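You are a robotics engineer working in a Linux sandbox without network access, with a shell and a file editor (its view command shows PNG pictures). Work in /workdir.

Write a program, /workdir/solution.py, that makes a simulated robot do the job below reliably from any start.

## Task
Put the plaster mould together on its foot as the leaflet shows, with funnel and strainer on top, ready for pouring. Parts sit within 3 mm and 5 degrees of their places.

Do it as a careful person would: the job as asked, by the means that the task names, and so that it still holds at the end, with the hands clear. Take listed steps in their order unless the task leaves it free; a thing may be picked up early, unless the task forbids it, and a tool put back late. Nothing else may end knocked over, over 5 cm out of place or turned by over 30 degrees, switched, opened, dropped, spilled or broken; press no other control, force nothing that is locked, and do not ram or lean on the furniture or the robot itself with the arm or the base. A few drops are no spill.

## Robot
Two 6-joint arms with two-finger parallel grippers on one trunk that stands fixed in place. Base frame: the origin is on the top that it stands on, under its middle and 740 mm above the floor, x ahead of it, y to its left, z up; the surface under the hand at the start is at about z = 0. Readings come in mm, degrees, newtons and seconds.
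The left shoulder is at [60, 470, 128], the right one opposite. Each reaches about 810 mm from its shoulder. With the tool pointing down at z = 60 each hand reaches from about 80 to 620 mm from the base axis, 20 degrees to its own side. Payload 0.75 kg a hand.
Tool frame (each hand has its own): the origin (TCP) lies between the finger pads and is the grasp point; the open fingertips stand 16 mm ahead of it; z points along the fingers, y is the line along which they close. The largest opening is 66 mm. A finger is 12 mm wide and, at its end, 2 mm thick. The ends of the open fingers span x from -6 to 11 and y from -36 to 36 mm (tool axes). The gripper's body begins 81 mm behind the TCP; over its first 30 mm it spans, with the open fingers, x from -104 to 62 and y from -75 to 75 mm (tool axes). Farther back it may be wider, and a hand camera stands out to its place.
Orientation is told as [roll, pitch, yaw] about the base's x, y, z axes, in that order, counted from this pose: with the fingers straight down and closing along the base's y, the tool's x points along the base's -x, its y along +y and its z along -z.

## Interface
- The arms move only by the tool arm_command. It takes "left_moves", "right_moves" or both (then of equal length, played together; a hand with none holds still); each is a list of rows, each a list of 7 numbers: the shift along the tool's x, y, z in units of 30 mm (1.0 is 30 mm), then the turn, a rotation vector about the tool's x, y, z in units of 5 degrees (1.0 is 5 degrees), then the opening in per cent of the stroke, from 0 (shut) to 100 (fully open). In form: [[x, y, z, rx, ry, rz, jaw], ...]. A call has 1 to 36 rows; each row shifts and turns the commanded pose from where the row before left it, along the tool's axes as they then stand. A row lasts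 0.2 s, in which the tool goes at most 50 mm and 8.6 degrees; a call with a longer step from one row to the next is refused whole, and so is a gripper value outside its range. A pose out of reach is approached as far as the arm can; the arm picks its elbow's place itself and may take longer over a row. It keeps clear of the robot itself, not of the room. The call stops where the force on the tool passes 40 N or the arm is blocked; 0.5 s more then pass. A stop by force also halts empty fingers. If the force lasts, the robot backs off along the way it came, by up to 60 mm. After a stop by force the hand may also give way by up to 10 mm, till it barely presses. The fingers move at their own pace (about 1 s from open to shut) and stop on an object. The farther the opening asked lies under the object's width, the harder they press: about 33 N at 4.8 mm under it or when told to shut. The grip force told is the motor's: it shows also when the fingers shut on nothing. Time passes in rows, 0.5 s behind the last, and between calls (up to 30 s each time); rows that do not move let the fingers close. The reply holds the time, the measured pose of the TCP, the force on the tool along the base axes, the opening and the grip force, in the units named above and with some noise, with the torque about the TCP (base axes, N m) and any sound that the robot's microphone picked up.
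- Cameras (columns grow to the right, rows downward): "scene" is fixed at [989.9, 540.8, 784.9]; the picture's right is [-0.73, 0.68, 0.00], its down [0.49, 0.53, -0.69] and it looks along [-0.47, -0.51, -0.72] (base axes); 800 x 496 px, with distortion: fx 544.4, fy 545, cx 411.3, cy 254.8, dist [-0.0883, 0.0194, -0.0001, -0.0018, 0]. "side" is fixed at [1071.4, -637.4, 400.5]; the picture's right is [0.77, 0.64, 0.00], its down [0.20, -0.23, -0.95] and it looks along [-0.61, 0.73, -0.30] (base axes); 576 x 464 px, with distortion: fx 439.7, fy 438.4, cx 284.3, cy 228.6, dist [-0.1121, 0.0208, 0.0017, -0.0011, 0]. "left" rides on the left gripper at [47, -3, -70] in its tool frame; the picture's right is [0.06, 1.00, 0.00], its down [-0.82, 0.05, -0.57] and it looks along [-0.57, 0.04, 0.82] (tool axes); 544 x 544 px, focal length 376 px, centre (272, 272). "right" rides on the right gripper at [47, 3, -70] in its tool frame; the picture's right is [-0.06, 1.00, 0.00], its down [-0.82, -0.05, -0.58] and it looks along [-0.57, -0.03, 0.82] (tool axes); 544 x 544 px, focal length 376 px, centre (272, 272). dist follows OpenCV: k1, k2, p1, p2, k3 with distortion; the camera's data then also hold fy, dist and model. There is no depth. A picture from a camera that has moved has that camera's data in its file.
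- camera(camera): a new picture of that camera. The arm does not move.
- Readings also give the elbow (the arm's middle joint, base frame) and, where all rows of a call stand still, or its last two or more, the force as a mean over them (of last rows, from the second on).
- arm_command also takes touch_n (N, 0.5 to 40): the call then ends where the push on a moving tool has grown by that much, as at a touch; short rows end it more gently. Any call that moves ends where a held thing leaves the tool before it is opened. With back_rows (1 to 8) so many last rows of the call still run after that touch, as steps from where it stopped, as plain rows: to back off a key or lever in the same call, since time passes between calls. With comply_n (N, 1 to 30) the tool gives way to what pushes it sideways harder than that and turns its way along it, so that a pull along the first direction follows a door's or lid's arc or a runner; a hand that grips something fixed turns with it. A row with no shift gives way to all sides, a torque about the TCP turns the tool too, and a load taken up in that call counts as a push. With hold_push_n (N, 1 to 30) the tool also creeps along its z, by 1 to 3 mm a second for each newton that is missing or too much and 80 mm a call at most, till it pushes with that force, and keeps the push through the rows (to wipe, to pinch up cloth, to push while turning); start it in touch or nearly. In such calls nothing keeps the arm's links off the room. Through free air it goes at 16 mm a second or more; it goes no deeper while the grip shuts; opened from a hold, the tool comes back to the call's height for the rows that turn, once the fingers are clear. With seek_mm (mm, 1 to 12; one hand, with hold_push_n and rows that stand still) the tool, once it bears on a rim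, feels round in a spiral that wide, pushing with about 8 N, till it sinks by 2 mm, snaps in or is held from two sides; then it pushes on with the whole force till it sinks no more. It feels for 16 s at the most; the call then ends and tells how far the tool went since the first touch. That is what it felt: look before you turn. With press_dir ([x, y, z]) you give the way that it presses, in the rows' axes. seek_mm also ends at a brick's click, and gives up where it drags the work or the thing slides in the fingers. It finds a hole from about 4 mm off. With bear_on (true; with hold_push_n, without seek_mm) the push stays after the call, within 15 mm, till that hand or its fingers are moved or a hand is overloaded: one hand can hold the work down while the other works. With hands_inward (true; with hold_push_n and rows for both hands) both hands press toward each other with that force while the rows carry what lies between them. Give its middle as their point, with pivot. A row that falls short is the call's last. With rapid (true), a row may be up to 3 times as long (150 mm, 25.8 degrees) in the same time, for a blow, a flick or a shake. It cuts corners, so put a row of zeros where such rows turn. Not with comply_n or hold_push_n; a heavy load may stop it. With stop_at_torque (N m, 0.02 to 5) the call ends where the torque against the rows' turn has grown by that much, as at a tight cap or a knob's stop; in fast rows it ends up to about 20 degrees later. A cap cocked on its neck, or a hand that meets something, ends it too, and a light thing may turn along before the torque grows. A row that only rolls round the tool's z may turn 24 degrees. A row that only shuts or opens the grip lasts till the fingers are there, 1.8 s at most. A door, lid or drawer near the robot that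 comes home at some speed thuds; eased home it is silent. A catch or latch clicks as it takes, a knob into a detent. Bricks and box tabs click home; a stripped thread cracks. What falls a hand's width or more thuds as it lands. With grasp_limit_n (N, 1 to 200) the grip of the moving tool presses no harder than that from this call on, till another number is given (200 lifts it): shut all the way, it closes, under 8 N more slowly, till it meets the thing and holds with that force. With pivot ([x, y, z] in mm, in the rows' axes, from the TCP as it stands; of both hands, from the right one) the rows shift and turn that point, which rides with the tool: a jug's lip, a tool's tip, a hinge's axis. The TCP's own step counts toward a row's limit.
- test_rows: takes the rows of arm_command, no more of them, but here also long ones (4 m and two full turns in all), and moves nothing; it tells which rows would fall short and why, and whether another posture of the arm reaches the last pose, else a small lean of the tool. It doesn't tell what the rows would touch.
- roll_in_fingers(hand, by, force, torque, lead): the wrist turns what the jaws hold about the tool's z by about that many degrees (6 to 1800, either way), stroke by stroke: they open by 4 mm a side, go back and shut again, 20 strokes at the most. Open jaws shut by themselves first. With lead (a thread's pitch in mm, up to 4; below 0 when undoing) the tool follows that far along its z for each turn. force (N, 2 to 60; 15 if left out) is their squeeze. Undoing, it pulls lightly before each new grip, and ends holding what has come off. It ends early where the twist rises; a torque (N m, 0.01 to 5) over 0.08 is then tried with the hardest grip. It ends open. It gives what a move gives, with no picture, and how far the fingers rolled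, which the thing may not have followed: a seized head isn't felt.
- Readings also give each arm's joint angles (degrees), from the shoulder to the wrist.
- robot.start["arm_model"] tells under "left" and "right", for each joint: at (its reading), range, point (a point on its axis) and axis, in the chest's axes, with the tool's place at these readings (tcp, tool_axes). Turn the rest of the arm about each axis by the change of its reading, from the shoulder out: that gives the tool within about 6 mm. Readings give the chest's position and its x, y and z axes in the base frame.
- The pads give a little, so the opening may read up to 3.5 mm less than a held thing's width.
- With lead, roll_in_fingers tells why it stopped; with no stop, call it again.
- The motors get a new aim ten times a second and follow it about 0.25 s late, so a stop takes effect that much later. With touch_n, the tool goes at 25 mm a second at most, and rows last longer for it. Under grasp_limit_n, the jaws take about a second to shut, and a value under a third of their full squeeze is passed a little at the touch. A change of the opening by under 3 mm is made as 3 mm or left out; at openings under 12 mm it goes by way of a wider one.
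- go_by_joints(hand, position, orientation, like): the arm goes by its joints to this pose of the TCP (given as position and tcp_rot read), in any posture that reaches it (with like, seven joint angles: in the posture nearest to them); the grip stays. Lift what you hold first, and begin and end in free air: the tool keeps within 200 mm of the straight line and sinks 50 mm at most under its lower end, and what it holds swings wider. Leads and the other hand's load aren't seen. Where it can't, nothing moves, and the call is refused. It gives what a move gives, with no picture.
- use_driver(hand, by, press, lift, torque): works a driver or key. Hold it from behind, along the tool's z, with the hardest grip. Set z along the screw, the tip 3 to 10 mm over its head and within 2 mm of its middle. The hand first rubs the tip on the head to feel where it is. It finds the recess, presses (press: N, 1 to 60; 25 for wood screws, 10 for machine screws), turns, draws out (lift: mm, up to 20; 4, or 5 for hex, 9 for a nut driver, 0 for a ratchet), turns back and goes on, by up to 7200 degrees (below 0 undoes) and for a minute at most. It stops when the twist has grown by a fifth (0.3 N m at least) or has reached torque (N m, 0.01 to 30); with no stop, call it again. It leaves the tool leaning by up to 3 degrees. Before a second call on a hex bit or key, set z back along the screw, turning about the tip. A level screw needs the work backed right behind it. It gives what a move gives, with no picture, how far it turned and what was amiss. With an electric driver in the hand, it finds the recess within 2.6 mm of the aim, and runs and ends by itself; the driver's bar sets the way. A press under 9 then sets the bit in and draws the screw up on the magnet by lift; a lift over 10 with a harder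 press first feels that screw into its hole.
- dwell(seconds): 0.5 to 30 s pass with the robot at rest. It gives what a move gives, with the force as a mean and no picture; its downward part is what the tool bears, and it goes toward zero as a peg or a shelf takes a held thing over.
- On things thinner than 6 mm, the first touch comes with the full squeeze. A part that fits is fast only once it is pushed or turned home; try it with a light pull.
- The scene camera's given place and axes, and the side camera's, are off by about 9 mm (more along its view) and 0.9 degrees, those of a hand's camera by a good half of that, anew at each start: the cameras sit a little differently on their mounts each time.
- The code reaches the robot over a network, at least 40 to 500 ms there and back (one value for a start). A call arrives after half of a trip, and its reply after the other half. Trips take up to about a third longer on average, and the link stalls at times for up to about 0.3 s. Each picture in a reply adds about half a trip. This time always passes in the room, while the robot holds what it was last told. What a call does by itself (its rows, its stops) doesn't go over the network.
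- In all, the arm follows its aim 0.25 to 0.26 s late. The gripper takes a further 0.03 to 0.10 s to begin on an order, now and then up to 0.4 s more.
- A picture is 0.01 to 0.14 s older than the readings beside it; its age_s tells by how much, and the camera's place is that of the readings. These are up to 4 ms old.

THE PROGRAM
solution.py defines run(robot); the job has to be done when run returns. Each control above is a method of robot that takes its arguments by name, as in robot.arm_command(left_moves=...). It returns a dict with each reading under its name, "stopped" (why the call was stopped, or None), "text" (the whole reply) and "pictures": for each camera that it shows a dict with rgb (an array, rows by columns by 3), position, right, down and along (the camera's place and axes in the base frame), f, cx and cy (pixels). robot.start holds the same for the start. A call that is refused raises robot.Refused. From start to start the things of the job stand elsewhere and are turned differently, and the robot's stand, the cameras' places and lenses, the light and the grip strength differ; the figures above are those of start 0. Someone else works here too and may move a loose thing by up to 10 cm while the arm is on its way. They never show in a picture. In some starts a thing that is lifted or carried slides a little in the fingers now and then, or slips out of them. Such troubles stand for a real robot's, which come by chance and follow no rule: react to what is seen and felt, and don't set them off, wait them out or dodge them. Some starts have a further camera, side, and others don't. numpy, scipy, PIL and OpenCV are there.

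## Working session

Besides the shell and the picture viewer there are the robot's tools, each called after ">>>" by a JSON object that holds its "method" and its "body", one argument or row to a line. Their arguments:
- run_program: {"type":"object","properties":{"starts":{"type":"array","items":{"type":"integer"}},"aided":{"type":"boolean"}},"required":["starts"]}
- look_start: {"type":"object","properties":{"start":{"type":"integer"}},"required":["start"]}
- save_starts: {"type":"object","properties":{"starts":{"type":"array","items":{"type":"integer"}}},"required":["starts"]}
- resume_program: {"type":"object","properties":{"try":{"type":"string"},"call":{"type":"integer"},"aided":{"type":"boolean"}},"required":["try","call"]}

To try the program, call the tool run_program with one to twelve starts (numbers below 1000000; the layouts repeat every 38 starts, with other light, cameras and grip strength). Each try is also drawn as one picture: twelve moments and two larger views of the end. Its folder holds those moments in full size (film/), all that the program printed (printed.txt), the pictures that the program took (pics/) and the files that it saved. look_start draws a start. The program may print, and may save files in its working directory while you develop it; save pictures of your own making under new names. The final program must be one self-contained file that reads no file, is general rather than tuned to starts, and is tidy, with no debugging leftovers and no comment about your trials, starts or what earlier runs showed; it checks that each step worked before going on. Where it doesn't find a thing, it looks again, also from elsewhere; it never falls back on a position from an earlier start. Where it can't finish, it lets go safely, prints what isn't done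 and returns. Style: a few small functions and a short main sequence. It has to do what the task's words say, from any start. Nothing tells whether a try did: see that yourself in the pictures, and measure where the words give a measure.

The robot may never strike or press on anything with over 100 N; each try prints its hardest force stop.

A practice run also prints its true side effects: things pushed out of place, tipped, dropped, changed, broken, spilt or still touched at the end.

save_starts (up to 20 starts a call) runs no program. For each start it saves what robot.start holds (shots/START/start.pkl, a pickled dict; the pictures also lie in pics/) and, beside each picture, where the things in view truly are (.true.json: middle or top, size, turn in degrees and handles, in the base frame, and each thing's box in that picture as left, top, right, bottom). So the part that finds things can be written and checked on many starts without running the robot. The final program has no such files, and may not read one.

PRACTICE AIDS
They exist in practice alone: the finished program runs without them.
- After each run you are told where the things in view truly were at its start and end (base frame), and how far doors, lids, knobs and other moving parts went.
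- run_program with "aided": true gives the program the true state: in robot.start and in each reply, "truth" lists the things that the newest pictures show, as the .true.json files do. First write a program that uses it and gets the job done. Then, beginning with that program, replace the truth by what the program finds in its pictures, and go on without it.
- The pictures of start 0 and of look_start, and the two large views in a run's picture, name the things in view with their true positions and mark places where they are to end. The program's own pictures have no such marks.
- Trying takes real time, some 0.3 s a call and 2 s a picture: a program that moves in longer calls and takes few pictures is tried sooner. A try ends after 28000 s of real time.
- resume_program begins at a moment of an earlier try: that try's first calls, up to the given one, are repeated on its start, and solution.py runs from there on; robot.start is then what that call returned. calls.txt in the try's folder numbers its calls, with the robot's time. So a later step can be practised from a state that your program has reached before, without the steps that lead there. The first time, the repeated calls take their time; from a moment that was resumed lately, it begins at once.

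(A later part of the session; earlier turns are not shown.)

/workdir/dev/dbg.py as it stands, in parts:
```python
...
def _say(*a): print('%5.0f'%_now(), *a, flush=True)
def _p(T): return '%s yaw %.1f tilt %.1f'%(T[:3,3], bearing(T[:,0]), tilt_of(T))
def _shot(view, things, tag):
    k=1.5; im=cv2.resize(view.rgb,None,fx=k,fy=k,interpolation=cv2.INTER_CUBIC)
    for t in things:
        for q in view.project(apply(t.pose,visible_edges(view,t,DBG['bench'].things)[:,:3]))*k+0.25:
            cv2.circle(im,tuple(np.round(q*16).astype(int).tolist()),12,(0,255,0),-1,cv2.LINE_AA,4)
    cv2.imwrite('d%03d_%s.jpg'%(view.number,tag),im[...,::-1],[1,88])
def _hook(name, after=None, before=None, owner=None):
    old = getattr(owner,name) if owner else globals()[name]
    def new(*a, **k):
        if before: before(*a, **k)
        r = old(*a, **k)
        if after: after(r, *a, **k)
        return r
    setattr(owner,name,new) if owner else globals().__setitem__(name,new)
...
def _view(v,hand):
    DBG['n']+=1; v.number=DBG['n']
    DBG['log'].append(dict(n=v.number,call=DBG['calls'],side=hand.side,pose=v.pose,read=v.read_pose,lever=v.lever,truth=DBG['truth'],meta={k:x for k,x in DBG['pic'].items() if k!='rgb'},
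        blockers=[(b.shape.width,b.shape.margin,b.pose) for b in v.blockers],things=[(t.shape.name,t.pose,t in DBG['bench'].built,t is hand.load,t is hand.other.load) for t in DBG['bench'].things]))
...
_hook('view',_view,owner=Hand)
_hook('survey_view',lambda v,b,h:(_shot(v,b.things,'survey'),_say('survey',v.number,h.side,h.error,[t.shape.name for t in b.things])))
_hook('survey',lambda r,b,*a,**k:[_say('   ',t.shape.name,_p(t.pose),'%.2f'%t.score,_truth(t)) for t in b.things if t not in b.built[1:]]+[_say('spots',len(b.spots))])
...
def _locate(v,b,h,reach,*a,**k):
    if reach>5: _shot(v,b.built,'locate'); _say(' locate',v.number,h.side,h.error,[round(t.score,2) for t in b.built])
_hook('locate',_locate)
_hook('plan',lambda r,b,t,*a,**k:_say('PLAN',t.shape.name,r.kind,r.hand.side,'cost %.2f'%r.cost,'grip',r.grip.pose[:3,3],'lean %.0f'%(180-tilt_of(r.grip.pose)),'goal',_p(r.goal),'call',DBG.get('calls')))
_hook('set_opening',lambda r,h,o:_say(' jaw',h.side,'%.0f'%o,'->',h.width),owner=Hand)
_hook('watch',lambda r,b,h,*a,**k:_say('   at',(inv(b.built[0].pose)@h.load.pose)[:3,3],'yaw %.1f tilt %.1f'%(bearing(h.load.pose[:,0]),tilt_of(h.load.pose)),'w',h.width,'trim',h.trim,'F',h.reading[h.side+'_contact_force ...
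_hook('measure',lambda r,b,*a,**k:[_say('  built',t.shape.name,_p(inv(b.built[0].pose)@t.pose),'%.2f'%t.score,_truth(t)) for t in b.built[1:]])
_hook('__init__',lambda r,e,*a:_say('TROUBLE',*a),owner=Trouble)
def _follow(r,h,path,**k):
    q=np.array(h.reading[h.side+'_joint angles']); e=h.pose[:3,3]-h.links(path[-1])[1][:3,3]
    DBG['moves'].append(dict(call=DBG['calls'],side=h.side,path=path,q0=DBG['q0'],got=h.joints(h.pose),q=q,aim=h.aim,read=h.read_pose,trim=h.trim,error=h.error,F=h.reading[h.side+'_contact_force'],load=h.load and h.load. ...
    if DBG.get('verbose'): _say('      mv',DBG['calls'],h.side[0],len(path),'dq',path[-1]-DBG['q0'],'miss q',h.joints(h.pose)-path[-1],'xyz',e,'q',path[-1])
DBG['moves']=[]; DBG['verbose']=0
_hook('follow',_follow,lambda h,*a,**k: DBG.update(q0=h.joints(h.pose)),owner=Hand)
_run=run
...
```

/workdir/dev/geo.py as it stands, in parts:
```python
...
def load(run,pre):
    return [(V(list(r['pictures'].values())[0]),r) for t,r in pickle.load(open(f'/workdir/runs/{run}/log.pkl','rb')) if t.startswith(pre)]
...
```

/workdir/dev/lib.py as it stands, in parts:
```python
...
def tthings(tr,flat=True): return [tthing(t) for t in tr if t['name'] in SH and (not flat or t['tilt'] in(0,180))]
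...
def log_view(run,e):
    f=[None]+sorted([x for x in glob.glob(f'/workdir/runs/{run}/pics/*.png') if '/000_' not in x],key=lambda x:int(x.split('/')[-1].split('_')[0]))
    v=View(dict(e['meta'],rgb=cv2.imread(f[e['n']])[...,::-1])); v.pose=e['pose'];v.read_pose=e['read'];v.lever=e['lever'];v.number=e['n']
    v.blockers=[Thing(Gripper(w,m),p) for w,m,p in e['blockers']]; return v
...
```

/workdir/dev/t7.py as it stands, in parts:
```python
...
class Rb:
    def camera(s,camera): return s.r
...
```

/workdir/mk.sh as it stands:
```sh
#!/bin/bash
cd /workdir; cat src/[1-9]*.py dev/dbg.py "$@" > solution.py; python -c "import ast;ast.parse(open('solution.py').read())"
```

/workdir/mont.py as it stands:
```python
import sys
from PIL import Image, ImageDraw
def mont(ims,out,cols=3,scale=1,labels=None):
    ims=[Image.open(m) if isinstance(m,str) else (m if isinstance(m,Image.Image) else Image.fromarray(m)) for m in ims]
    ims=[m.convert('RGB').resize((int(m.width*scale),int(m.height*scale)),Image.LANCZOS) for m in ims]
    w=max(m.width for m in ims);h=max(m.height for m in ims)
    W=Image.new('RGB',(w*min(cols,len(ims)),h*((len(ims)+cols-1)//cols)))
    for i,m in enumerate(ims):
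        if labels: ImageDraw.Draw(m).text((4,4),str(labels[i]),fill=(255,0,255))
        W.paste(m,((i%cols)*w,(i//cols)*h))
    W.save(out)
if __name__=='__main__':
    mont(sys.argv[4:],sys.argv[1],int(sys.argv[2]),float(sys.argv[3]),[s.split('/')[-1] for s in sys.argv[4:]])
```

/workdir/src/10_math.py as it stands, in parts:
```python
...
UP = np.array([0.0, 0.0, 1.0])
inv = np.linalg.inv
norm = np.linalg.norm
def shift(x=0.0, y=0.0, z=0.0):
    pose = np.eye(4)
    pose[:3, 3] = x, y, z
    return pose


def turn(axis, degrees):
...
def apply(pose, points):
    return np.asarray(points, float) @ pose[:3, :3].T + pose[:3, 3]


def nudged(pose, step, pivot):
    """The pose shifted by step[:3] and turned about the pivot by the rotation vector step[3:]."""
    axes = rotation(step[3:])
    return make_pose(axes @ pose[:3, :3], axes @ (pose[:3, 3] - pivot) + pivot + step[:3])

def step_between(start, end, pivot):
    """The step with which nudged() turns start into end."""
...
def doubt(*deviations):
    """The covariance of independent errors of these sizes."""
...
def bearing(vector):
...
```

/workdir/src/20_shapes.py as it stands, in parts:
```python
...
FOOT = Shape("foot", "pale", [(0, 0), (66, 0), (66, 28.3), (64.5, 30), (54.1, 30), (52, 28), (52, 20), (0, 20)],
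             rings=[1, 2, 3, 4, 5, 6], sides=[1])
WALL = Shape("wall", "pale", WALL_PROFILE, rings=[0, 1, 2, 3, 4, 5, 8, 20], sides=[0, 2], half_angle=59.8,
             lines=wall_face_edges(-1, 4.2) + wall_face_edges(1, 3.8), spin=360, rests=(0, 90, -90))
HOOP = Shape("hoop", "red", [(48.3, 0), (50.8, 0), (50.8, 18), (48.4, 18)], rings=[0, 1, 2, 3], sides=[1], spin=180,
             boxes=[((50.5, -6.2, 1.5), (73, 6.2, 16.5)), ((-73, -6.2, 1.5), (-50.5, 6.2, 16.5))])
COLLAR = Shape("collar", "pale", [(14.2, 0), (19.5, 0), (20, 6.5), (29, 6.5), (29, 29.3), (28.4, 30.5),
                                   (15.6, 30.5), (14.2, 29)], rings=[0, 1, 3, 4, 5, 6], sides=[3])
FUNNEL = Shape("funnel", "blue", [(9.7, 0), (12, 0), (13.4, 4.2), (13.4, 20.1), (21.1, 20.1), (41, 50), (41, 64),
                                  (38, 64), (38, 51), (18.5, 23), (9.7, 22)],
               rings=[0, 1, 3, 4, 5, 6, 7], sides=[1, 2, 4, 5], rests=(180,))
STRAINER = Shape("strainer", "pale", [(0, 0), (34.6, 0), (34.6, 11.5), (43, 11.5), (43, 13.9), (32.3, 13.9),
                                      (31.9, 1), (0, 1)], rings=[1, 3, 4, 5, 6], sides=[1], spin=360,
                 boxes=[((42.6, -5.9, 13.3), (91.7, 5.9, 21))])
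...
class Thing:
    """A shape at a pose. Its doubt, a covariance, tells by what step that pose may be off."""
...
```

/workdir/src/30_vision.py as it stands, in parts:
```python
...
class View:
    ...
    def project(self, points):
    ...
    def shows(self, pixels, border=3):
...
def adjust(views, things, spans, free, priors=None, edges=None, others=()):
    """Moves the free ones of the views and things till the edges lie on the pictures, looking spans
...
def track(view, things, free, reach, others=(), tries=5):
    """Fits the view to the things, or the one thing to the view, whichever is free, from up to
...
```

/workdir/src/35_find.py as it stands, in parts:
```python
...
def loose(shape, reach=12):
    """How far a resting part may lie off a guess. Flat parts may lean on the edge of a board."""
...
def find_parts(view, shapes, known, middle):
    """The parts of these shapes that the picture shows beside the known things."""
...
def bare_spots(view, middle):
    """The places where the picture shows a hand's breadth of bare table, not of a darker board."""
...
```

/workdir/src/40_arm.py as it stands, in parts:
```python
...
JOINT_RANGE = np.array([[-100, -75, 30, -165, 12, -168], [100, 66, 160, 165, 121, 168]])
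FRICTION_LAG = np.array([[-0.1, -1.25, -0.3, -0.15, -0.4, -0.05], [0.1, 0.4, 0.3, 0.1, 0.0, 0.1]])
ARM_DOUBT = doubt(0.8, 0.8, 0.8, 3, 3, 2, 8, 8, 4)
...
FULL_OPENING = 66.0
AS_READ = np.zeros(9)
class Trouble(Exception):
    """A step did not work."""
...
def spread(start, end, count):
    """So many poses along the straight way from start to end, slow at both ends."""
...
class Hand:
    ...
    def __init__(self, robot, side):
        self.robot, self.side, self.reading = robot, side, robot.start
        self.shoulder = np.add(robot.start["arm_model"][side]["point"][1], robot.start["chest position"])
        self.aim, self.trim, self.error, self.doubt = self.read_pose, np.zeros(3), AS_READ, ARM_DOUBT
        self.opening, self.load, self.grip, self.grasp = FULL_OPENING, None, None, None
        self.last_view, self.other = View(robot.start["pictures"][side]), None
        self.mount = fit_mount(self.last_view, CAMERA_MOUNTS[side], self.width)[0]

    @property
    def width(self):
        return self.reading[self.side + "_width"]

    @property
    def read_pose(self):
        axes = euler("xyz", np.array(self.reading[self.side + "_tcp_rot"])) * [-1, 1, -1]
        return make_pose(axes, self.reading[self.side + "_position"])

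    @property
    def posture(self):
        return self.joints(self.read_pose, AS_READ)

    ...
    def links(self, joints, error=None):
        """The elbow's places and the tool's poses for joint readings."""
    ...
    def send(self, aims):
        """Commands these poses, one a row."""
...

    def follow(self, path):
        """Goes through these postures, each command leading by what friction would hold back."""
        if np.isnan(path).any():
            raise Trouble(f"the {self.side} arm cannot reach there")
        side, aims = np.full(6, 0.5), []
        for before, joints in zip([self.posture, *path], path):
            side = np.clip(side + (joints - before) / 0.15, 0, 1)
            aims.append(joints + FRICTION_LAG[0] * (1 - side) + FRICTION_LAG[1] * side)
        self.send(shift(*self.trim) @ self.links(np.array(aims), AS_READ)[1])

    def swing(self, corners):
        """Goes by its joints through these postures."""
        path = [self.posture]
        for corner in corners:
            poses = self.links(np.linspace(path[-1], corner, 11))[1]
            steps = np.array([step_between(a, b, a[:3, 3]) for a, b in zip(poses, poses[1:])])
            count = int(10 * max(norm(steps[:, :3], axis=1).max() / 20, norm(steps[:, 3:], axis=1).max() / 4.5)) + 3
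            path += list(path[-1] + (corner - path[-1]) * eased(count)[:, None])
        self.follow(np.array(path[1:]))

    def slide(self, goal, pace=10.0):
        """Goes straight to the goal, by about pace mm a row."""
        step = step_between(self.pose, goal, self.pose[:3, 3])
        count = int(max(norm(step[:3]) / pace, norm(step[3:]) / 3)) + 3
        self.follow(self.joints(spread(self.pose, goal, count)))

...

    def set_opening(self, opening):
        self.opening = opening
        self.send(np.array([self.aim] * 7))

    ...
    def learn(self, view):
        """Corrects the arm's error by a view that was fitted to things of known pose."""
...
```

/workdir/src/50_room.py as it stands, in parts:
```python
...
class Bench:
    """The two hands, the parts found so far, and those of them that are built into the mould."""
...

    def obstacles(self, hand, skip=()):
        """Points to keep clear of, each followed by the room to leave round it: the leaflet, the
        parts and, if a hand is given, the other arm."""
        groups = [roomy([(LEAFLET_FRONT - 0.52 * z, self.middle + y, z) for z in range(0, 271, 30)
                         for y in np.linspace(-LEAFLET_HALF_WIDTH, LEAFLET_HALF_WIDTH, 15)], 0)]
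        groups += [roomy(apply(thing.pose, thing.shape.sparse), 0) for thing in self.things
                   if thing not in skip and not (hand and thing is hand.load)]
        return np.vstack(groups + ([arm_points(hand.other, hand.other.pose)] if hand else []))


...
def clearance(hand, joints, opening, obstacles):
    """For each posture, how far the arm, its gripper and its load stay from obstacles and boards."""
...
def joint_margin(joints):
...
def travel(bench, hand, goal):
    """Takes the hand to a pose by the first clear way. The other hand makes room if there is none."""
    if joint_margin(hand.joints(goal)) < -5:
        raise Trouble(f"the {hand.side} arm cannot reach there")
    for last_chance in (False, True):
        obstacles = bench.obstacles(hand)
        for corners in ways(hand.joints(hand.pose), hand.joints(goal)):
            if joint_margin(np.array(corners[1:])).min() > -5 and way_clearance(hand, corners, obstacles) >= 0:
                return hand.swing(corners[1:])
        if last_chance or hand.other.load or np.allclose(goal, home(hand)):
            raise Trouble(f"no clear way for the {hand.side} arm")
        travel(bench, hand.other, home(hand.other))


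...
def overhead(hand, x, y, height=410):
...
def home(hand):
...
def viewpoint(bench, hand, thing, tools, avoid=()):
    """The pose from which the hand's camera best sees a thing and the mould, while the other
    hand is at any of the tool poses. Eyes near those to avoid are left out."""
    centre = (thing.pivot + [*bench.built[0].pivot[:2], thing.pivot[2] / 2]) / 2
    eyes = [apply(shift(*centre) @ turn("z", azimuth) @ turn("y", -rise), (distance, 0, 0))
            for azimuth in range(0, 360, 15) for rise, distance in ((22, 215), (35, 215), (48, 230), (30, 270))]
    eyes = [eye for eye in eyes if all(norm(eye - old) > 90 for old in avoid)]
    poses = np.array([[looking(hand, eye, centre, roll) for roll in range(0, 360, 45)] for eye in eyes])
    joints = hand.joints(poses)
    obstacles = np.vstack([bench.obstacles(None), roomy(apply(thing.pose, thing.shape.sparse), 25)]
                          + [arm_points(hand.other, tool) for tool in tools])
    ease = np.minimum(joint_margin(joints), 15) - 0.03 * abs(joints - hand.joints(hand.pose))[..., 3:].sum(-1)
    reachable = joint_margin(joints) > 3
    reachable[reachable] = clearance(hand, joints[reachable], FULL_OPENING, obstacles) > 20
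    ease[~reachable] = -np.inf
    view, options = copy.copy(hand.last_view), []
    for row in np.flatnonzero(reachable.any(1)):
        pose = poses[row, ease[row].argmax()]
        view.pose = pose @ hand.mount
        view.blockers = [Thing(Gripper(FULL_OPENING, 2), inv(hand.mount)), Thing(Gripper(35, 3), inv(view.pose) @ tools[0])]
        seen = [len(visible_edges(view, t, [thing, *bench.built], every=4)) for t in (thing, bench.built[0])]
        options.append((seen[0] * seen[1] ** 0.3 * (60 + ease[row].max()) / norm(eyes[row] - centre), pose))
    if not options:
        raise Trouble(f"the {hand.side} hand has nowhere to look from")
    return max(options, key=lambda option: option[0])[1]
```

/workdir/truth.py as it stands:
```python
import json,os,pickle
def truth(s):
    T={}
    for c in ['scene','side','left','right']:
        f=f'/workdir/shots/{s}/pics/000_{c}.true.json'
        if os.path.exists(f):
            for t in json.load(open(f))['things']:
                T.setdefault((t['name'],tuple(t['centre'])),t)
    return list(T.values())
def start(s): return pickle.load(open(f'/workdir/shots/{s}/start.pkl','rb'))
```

```bash
cd /workdir && cat > dev/ed.py <<'E'
def sub(f,a,b,n=1):
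    f='/workdir/'+f; s=open(f).read(); assert a in s,(f,a); open(f,'w').write(s.replace(a,b) if n==0 else s.replace(a,b,n))
def between(f,start,end,new):
    f='/workdir/'+f; s=open(f).read(); i=s.index(start); j=s.index(end,i) if end else len(s); open(f,'w').write(s[:i]+new+s[j:])
E
cd dev && python - <<'E'
from ed import *
f='src/40_arm.py'
sub(f,"FRICTION_LAG = np.array([[-0.1, -1.25, -0.3, -0.15, -0.4, -0.05], [0.1, 0.4, 0.3, 0.1, 0.0, 0.1]])","FRICTION_LEAD = np.array([[-0.12, -1.3, -0.25, -0.2, -0.4, -0.05], [0.15, 0.35, 0.35, 0.05, -0.1, 0.1]])\nMOST_TRIM = np.array([0.35, 1.2, 1.0, 0.8, 0.8, 0.8])")
sub(f,"self.read_pose, np.zeros(3), AS_READ","self.read_pose, np.zeros(6), AS_READ")
between(f,"    def follow(","    def swing(",'''    def follow(self, path, free=True):
        """Goes through these postures, each command leading by what friction would hold back.
        What a move in free air falls short by is trimmed out of the next one."""
        if np.isnan(path).any():
            raise Trouble(f"the {self.side} arm cannot reach there")
        side, aims = np.full(6, 0.5), []
        for before, joints in zip([self.posture, *path], path):
            side = np.clip(side + (joints - before) / 0.2, 0, 1)
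            aims.append(joints + self.trim + FRICTION_LEAD[0] * (1 - side) + FRICTION_LEAD[1] * side)
        self.send(self.links(np.array(aims), AS_READ)[1])
        self.trim = np.clip(self.trim + 0.4 * free * (path[-1] - self.posture).clip(-1, 1), -MOST_TRIM, MOST_TRIM)

''')
between(f,"    def slide(","    def set_opening(",'''    def slide(self, goal, pace=10.0, free=True):
        """Goes straight to the goal, by about pace mm a row."""
        step = step_between(self.pose, goal, self.pose[:3, 3])
        count = int(max(norm(step[:3]) / pace, norm(step[3:]) / 3)) + 3
        self.follow(self.joints(spread(self.pose, goal, count)), free)

    def settle(self, goal, within=1.4):
        """Goes to a goal in free air, and again if it fell short."""
        for _ in range(3):
            self.slide(goal)
            if norm((goal - self.pose)[:3, 3] * [1, 1, 0.45]) < within:
                break

''')
f='src/50_room.py'
sub(f,"hand.joints(hand.pose)","hand.posture",0)
E
cd .. && cat > src/55_grips.py <<'E'
# ---------------------------------------------------------------- choosing grips and routes

Grip = namedtuple("Grip", "pose width cost seats")
Route = namedtuple("Route", "cost hand grip path kind")
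STAND_OFF, LIFT = 45, 25


def pinches(frames, leans, depth, width, cost=0.0, seats=True):
    """Grips that come along the z of each frame, close along its y and lean about that. The
    fingertips go depth beyond the frame's origin."""
    return [Grip(frame @ turn("y", lean) @ turn("z", flip) @ shift(-3.6, 0, depth - 16), width,
                 cost + (lean / 30) ** 2, seats) for frame in frames for lean in leans for flip in (0, 180)]


def across(azimuth, radius, z):
    """A frame that looks down on a part and closes along its radius."""
    return turn("z", azimuth) @ shift(radius, 0, z) @ turn("x", 180) @ turn("z", 90)


def astride(azimuth, radius, z):
    """A frame that looks down on a lug or handle and closes across it."""
    return turn("z", azimuth) @ shift(radius, 0, z) @ turn("y", 180)


GRIPS = {
    WALL: [grip for a in range(-28, 29, 14)
           for grip in pinches([across(a, 30.6, 83)], range(-42, 43, 6), 9, 32, (a / 40) ** 2)],
    HOOP: pinches([astride(a, 63, 9) for a in (0, 180)], range(-9, 55, 9), 3, 13.5),
    COLLAR: pinches([across(a, 0, 20) for a in range(0, 360, 15)], (0, 12, 24, 36, 48), 4, 58),
    FUNNEL: pinches([across(a, 39, 60) for a in range(0, 360, 30)], range(-48, 49, 12), 6, 4)
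    + pinches([across(a, 0, 9) @ turn("x", 180) for a in range(0, 360, 30)], (0, 20, 40), 4, 26.8, seats=False),
    STRAINER: pinches([astride(0, 58, 18)], range(-36, 55, 9), 3, 11.8),
}


def opening_for(width):
    return np.minimum(width + 16, FULL_OPENING)


def grip_costs(hand, shape, paths, grips, obstacles):
    """What it costs to bring a shape along each of the paths by each of the grips; inf where the
    hand cannot get to a path's end, stand off from there, or reach its beginning."""
    grasps, openings = np.array([grip.pose for grip in grips]), opening_for(np.array([grip.width for grip in grips]))
    firsts, poses = (np.array([path[end] for path in paths])[:, None] for end in (0, -1))
    tools = poses @ grasps
    joints = hand.joints(np.array([tools, tools @ shift(z=-STAND_OFF), firsts @ grasps]))
    margin = joint_margin(joints).min(0)
    floors = (poses[..., 2, :3] @ shape.hull.T).min(-1) + poses[..., 2, 3]
    tips = tools[..., 2, :] @ (3.6, 0, 16, 1) - 5 * abs(tools[..., 2, 0]) - (openings / 2 + 2) * abs(tools[..., 2, 1])
    costs = np.where((margin > 0) & (tips > floors + 1), np.maximum(0, 1 - margin / 12), np.inf)
    rows, columns = np.nonzero(np.isfinite(costs))
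    bare = copy.copy(hand)
    bare.load = None
    for first in range(0, len(rows), 100):
        row, column = rows[first:first + 100], columns[first:first + 100]
        gap = np.minimum(*(clearance(bare, stage[row, column], openings[column], obstacles) for stage in joints[:2]))
        costs[row, column] += np.where(gap > 4, np.maximum(0, 1 - gap / 20), np.inf)
    return costs


def cheapest(hand, shape, paths, grips, costs, obstacles):
    """For each path, the cheapest of the grips with their costs that also serves for it, and that cost."""
    usable = np.flatnonzero(np.isfinite(costs))
    if not len(usable):
        return [None] * len(paths), np.full(len(paths), np.inf)
    totals = grip_costs(hand, shape, paths, [grips[k] for k in usable], obstacles) + costs[usable]
    return [grips[k] for k in usable[totals.argmin(1)]], totals.min(1)


def from_above(pose):
    return [shift(z=LIFT) @ pose, pose]


def stages(bench, thing):
    """The places at which a thing may change grips, the nearest to the mould first, and the ways
    it may be turned there: standing on the bare table or, for the funnel, which has to be turned
    over, in the air between the hands."""
    if thing.shape is FUNNEL:
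        places = [(x, bench.middle + y, z) for x in (400, 470) for y in (-170, -90, 0, 90, 170) for z in (160, 230)]
        turns = [turn("z", yaw) @ turn("y", 90) @ turn("z", spin) for yaw in (-110, -70, 70, 110) for spin in (0, 90, 180, 270)]
    else:
        places = [(*spot, 0) for spot in bench.spots]
        turns = [turn("z", yaw) @ thing.shape.rests[0] for yaw in range(0, 360, 15)]
    others, chosen = bench.obstacles(None, [thing])[:, :3], []
    room = norm(apply(turns[0], thing.shape.hull)[:, :2], axis=1).max() + 16
    for place in sorted(places, key=lambda place: norm(place - bench.foot.pivot) + 0.3 * norm(place - thing.pivot)):
        gap = norm((others - place)[:, :2], axis=1)[others[:, 2] > place[2] - 70].min(initial=999)
        if gap > room and all(norm(np.subtract(place, old)) > 35 for old in chosen):
            chosen.append(place)
    return chosen[:20], turns


def detours(bench, thing, starts, finishes, obstacles):
    """The routes to a change of grips. starts and finishes tell, for each hand, what each grip
    costs before and after that."""
    shape, (places, turns) = thing.shape, stages(bench, thing)
    for rank, place in enumerate(places):
        paths = [from_above(shift(*place) @ pose) for pose in turns]
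        after = {hand: cheapest(hand, shape, paths, GRIPS[shape], finishes[hand], obstacles)[1] for hand in bench.hands}
        for hand, grips, costs in starts:
            chosen, before = cheapest(hand, shape, paths, grips, costs, obstacles)
            totals = before + (after[hand.other] if shape is FUNNEL else np.minimum(np.minimum(*after.values()), 20))
            k = totals.argmin()
            yield Route(totals[k] + 1.5 + rank / 30, hand, chosen[k], paths[k], "air" if shape is FUNNEL else "table")


def plan(bench, thing, paths, regrip=False):
    """The cheapest route for a thing: by one of the paths into its seat, or to a change of grips."""
    shape, grips, still = thing.shape, GRIPS[thing.shape], bench.obstacles(None, [thing])
    own, holders = np.array([grip.cost for grip in grips]), [hand for hand in bench.hands if hand.load is thing]
    beside, routes = bench.obstacles(None, [thing, *bench.built]), []
    if holders and not regrip:
        starts = [(hand, [hand.grip._replace(pose=hand.grasp)], np.array([hand.grip.cost])) for hand in holders]
    else:
        around = {hand: bench.obstacles(hand if holders else None, [thing, *bench.built]) for hand in bench.hands}
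        starts = [(hand, grips, own + grip_costs(hand, shape, [from_above(thing.pose)], grips, around[hand])[0])
                  for hand in bench.hands if not hand.load]
    for hand, choice, costs in starts:
        chosen, totals = cheapest(hand, shape, paths, choice, np.where([g.seats for g in choice], costs, np.inf), beside)
        routes.append(Route(totals.min(), hand, chosen[totals.argmin()], paths[totals.argmin()], "seat"))
    if min(route.cost for route in routes) > (50 if holders else 3):
        finishes = {hand: np.where([grip.seats for grip in grips],
                                   own + grip_costs(hand, shape, paths, grips, beside).min(0), np.inf) for hand in bench.hands}
        routes += detours(bench, thing, starts, finishes, still)
    best = min(routes, key=lambda route: route.cost)
    if not np.isfinite(best.cost):
        raise Trouble(f"no grip takes the {shape.name} to its place")
    return best


E
cat > src/60_look.py <<'E'
# ---------------------------------------------------------------- looking

PARTS = {FOOT: 1, WALL: 3, HOOP: 1, COLLAR: 1, FUNNEL: 1, STRAINER: 1}


def missing(bench):
    return [shape for shape, count in PARTS.items() if sum(thing.shape is shape for thing in bench.things) < count]


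def standing(thing):
    """Where a thing that stands on either end is bound to be: level, on the table or a board."""
    axis = thing.pose[:3, 2] * np.sign(thing.pose[2, 2])
    level = nudged(thing.pose, np.r_[0, 0, 0, np.degrees(np.cross(axis, UP))], thing.pivot)
    return shift(z=(0 if thing.shape is FOOT else 7) - apply(level, thing.shape.hull)[:, 2].min()) @ level


def survey_view(bench, hand):
    """Adds the parts that the hand sees from where it is, and learns its error from those that stand."""
    view, found = hand.view(), []
    if bench.built and view.shows(view.project(bench.foot.pivot), 60):
        view = locate(bench, hand, 45, view)
    for thing in sorted(find_parts(view, missing(bench), bench.things, bench.middle), key=lambda thing: -thing.score):
        if thing.shape in missing(bench) and all(norm(thing.pivot - old.pivot) > 25 for old in bench.things):
            bench.things.append(thing)
            found.append(thing)
    level = [thing for thing in found if thing.shape not in (HOOP, STRAINER) and abs(thing.pose[2, 2]) > 0.99]
    if level and view.pose is view.expected:
        for thing in found:
            thing.doubt = doubt(30, 30, 1 if thing.shape is FOOT else 4, 0.3, 0.3, 8) if thing in level else loose(thing.shape, 30)
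        priors = [view.pose] + [standing(thing) if thing in level else thing.pose for thing in found]
        view.doubt_left = adjust([view], found, (3, 3, 2, 2), [view, *found], priors)
        hand.learn(view)
    bench.spots = sorted({*bench.spots, *bare_spots(view, bench.middle)})


def look_down(bench, x, y):
    hand = bench.hands[int(y < 0)]
    poses = [overhead(hand, x - back, y + back * np.sign(y)) for back in (0, 30, 60, 100)]
    travel(bench, hand, next((pose for pose in poses if joint_margin(hand.joints(pose)) > 0), home(hand)))
    survey_view(bench, hand)
    return hand


def find_foot(bench):
    """Finds the foot, by which both hands take their bearings from then on."""
    for x, y in [(x, y) for x in (400, 330, 480) for y in (-20, 60, -120, 160)]:
        hand = look_down(bench, x, y)
        if FOOT not in missing(bench):
            foot = next(thing for thing in bench.things if thing.shape is FOOT)
            foot.pose, bench.middle = shift(*foot.pose[:2, 3]), foot.pose[1, 3]
            bench.built = [foot]
            locate(bench, hand, 12)
            travel(bench, hand, home(hand))
            look_down(bench, 400, -y / abs(y) * 30)
            return
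    raise Trouble("the foot is not to be found")


def survey(bench, near):
    """Looks down on the table from place after place, the nearest first, till no part is missing."""
    stations = [(400, bench.middle + y) for y in (290, -290, 420, -420, 150, -150)]
    if near is not None:
        stations = [tuple(near[:2] - (60, 0))] + sorted(stations, key=lambda place: norm(place - near[:2]))
    stations += [(x, y) for x in (330, 480) for y in (-500, -360, -220, -80, 80, 220, 360, 500)]
    for x, y in stations:
        if missing(bench):
            look_down(bench, x, y)
    if missing(bench):
        raise Trouble("not found: " + ", ".join(shape.name for shape in missing(bench)))


def sight(bench, view, thing, reach, lean=None):
    """Finds a thing anew in a view, up to reach mm from where it is thought to be."""
    before = thing.pose
    thing.doubt = loose(thing.shape, reach) if lean is None else doubt(reach, reach, reach, lean, lean, lean)
    if track(view, [thing], thing, reach, bench.things) < 0.45:
        thing.pose = before
        return False
    return True


def locate(bench, hand, reach, view=None):
    """A view from the hand, placed by the mould in it."""
    view = view or hand.view()
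    if track(view, bench.built, view, reach, bench.things) < 0.35:
        raise Trouble("the mould is not where it was")
    hand.learn(view)
    return view


def watch(bench, hand, reach):
    """Lets the other hand see where the hand's load truly is."""
    view = locate(bench, hand.other, 3)
    if not (sight(bench, view, hand.load, reach, lean=3) or sight(bench, view, hand.load, 30, lean=8)):
        raise Trouble(f"the {hand.load.shape.name} is not seen in the hand")
    hand.grasp = inv(hand.load.pose) @ hand.pose


def measure(bench):
    """Fits all built parts anew to a view from each hand."""
    views = [hand.view() for hand in bench.hands]
    for view in views:
        track(view, bench.built, view, 8, bench.things)
    for thing in bench.built[1:]:
        thing.doubt = doubt(3, 3, 3, 3, 3, 3)
    adjust(views, bench.built, (7, 5, 4, 3, 2, 2), [*views, *bench.built[1:]], others=bench.things)


E
cat > src/70_skills.py <<'E'
# ---------------------------------------------------------------- taking and placing

def holds(hand):
    return abs(hand.width + 1 - hand.grip.width) < max(2.2, 0.2 * hand.grip.width)


def check_hold(hand):
    if not holds(hand):
        raise Trouble(f"the {hand.load.shape.name} is not in the fingers")


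def take(bench, hand, thing, grip):
    """Closes in on a thing under the hand's own camera, grips it and lifts it."""
    hand.opening = FULL_OPENING
    travel(bench, hand, thing.pose @ grip.pose @ shift(z=-STAND_OFF))
    for reach, back in ((25, 26), (8, 0), (3, 0), (3, 0)):
        if not sight(bench, hand.view(), thing, reach):
            raise Trouble(f"the {thing.shape.name} is not where it was")
        goal = thing.pose @ grip.pose @ shift(z=-back)
        if back == 0 and norm((goal - hand.pose)[:3, 3]) < 2:
            break
        hand.opening = opening_for(grip.width) if back == 0 else FULL_OPENING
        hand.settle(goal)
    hand.set_opening(0)
    hand.load, hand.grip, hand.grasp = thing, grip, inv(thing.pose) @ hand.pose
    check_hold(hand)
    if hand.other.load is thing:
        let_go(hand.other)
    else:
        hand.slide(shift(z=LIFT) @ hand.pose)
    check_hold(hand)
    if sight(bench, hand.view(), thing, 5, lean=4):
        hand.grasp = inv(thing.pose) @ hand.pose


def let_go(hand):
    hand.set_opening(min(hand.width + 14, FULL_OPENING))
    hand.load = None
    hand.slide(hand.pose @ shift(z=-STAND_OFF), pace=8)


def set_down(bench, hand, path):
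    """Stands the load on the table, lowering it till the arm no longer follows."""
    travel(bench, hand, path[0] @ hand.grasp)
    check_hold(hand)
    if sight(bench, hand.view(), hand.load, 8, lean=4):
        hand.grasp = inv(hand.load.pose) @ hand.pose
    hand.settle(shift(z=11) @ path[-1] @ hand.grasp, 2)
    for height in range(3, -22, -4):
        tool = shift(z=height) @ path[-1] @ hand.grasp
        hand.slide(tool, pace=3, free=False)
        if hand.pose[2, 3] > tool[2, 3] + 5:
            break
    let_go(hand)


def miss(thing, goal):
    """How far a part is from the goal, in the goal's axes: mm at its middle, then degrees."""
    step = step_between(np.eye(4), inv(goal) @ thing.pose, thing.shape.middle)
    if not thing.shape.spin:
        step[3:] = np.degrees(np.cross(UP, (inv(goal) @ thing.pose)[:3, 2]))
    return step


def steer(bench, hand, goal, within):
    """Brings the load to a pose in free air, under the other hand's camera."""
    for attempt in range(7):
        hand.settle(goal @ hand.grasp)
        check_hold(hand)
        watch(bench, hand, 6)
        if norm(miss(hand.load, goal) * [1, 1, 0.3, 0.7, 0.7, 0.6]) < within + 0.15 * attempt:
            return
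    raise Trouble(f"the {hand.load.shape.name} cannot be brought over its seat")


def fit_in(bench, hand, path):
    """Brings the load along the path into its seat, and lets go once it has entered that."""
    thing, seat = hand.load, path[-1]
    tools = [pose @ hand.grasp for pose in (path[-2], path[0], seat)] + [seat @ hand.grasp @ shift(z=-STAND_OFF)]
    hand.other.opening = FULL_OPENING
    travel(bench, hand.other, viewpoint(bench, hand.other, Thing(thing.shape, path[-2]), tools))
    locate(bench, hand.other, 25)
    travel(bench, hand, path[0] @ hand.grasp)
    check_hold(hand)
    watch(bench, hand, 20)
    for pose in path[1:-1]:
        steer(bench, hand, pose, 1.4 if pose is path[-2] else 2.6)
    push = 1.0
    for _ in range(3):
        hand.slide(shift(z=-push) @ seat @ hand.grasp, pace=3, free=False)
        watch(bench, hand, 6)
        if miss(thing, seat)[2] < 2.5:
            break
        push += min(miss(thing, seat)[2], 5)
    if miss(thing, seat)[2] > SEATS[thing.shape].depth:
        raise Trouble(f"the {thing.shape.name} does not go into its seat")
    let_go(hand)
    thing.pose = shift(z=seat[2, 3] - thing.pose[2, 3]) @ thing.pose


E
cat > src/90_main.py <<'E'
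# ---------------------------------------------------------------- the job

Seat = namedtuple("Seat", "height depth entries")
SEATS = {WALL: Seat(20, 6, [[(48, 34 * side, 28), (14, 3 * side, 20), (0.8, 0, 18)] for side in (-1, 0, 1)]),
         HOOP: Seat(86.2, 16, [[(0, 0, 52), (0, 0, 32)]]),
         COLLAR: Seat(103.5, 3.5, [[(0, 0, 34), (0, 0, 14)]]),
         FUNNEL: Seat(114, 12, [[(0, 0, 46), (0, 0, 28)]]),
         STRAINER: Seat(166.5, 7, [[(0, 0, 38), (0, 0, 19)]])}
STEPS = [(WALL, 120), (WALL, 240), (WALL, 0), (HOOP, 90), (COLLAR, 0), (FUNNEL, 0), (STRAINER, 90)]


def places(bench, shape, azimuth):
    """The poses that the leaflet allows a part."""
    base = bench.foot.pose @ shift(z=SEATS[shape].height)
    return [base @ turn("z", azimuth + spin) @ shift(0.4 * (shape is WALL)) for spin in range(0, 360, shape.spin or 15)]


def paths_to(bench, shape, azimuth):
    return [[place @ shift(*offset) for offset in entry] + [place]
            for place in places(bench, shape, azimuth) for entry in SEATS[shape].entries]


def install(bench, shape, azimuth):
    paths, regrip = paths_to(bench, shape, azimuth), False
    spare = [thing for thing in bench.things if thing.shape is shape and thing not in bench.built]
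    thing = min(spare, key=lambda thing: norm(thing.pivot - apply(paths[0][-1], shape.middle)))
    for _ in range(8):
        route = plan(bench, thing, paths, regrip)
        hand, regrip = route.hand, False
        if hand.load is not thing:
            take(bench, hand, thing, route.grip)
        elif route.kind == "table":
            set_down(bench, hand, route.path)
        elif route.kind == "air":
            travel(bench, hand, route.path[-1] @ hand.grasp)
            regrip = True
        else:
            fit_in(bench, hand, route.path)
            bench.built.append(thing)
            measure(bench)
            return
    raise Trouble(f"no grip takes the {shape.name} to its place")


def run(robot):
    bench = Bench(robot)
    find_foot(bench)
    survey(bench, None)
    for shape, azimuth in STEPS:
        install(bench, shape, azimuth)
    for hand in bench.hands:
        travel(bench, hand, home(hand))
E
cd dev && python - <<'E'
from ed import *
f='src/50_room.py'
sub(f,"    def obstacles(self","    @property\n    def foot(self):\n        return self.built[0]\n\n    def obstacles(self")
sub(f,"bench.built[0]","bench.foot",0)
f='dev/dbg.py'
sub(f,"lever=v.lever,","doubt=v.doubt,")
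sub(f,"read=v.read_pose,","posture=hand.posture,error=hand.error,mount=hand.mount,")
sub(f,"lambda v,b,h:(_shot(v,b.things,'survey'),_say('survey',v.number,","lambda v,b,h:(_shot(h.last_view,b.things,'survey'),_say('survey',h.last_view.number,")
sub(f,"'goal',_p(r.goal)","'goal',_p(r.path[-1])")
sub(f,"r.grip.pose[:3,3],'lean","'az %.0f'%bearing(r.grip.pose[:3,3]),'lean")
sub(f,"'trim',h.trim,'F',h.reading[h.side+'_contact_force']","'trim',h.trim")
sub(f,"_hook('follow',_follow","_hook('follow',lambda r,h,p,*a,**k:_follow(r,h,p)")
sub(f,"if reach>5: _shot","if reach>3: _shot")
sub(f,"_hook('measure',lambda r,b,*a,**k:[","_hook('measure',lambda r,b,*a,**k:[_shot(h.last_view,b.built,'measure') for h in b.hands]+[")
sub('dev/lib.py',"v.read_pose=e['read'];v.lever=e['lever'];","v.doubt=e.get('doubt');")
E
cat > t9.py <<'E'
from lib import *
exec(open('../src/90_main.py').read())
class Rb: pass
for s in map(int,sys.argv[1:]):
    rb=Rb();rb.start=start(s);b=Bench(rb);T=tthings(truth(s),False);b.things=T
    b.built=[t for t in T if t.shape is FOOT];b.foot.pose=shift(*b.foot.pose[:3,3]);b.middle=b.foot.pose[1,3]
    b.spots=[(x,y) for x in range(340,620,20) for y in range(-560,561,20) if abs(y-b.middle)<120]
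    for h in b.hands:
        p=home(h);h.reading=dict(h.reading);h.reading[h.side+'_position']=p[:3,3];h.reading[h.side+'_tcp_rot']=Rotation.from_matrix(p[:3,:3]*[-1,1,-1]).as_euler('xyz',degrees=True)
    print(s,b.middle,end=': ')
    for sh,az in STEPS:
        P=paths_to(b,sh,az);t=min([t for t in b.things if t.shape is sh and t not in b.built],key=lambda t:norm(t.pivot-b.foot.pivot));t0=time.time()
        try: r=plan(b,t,P);print(sh.name[:3],r.kind,r.hand.side[0],'%.1f'%r.cost,'' if r.kind=='seat' else r.path[-1][:3,3].round(),'%.0fs'%(time.time()-t0),end=' | ')
        except Trouble as e: print(e,end=' | ')
        t.pose=P[0][-1];b.built.append(t)
    print()
E
python t9.py 10 0 1 3
```

```text
10 -10.0: wal seat r 0.8  0s | wal seat r 0.8  0s | wal table r 2.9 [ 370. -120.    0.] 3s | hoo seat l 0.5  0s | col seat l 1.1  0s | fun air l 2.7 [470.  80. 230.] 5s | str seat l 1.4  0s | 
0 40.0: wal table r 2.3 [351. -68.   0.] 1s | wal seat r 2.2  0s | wal seat r 1.9  0s | hoo seat l 0.1  0s | col seat l 0.6  0s | fun air l 3.0 [400. 210. 160.] 5s | str seat l 0.7  0s | 
1 90.0: wal table r 1.8 [330.  20.   0.] 5s | wal table r 1.8 [390. -20.   0.] 3s | wal table r 2.1 [370. -20.   0.] 3s | hoo seat l 0.0  0s | col seat l 0.2  0s | fun air l 4.2 [470.  90. 230.] 6s | str seat l 0.1  0s | 
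3 -58.0: wal seat r 0.3  0s | wal seat r 0.2  0s | wal table r 2.3 [ 370. -160.    0.] 4s | hoo seat l 1.7  0s | col seat l 1.5  0s | fun air l 2.2 [400. 112. 160.] 4s | str seat l 2.2  0s | 
```

```bash
cd /workdir && ./mk.sh && python -m pyflakes solution.py 2>&1 | head
```

```text
python3.13: No module named pyflakes
```

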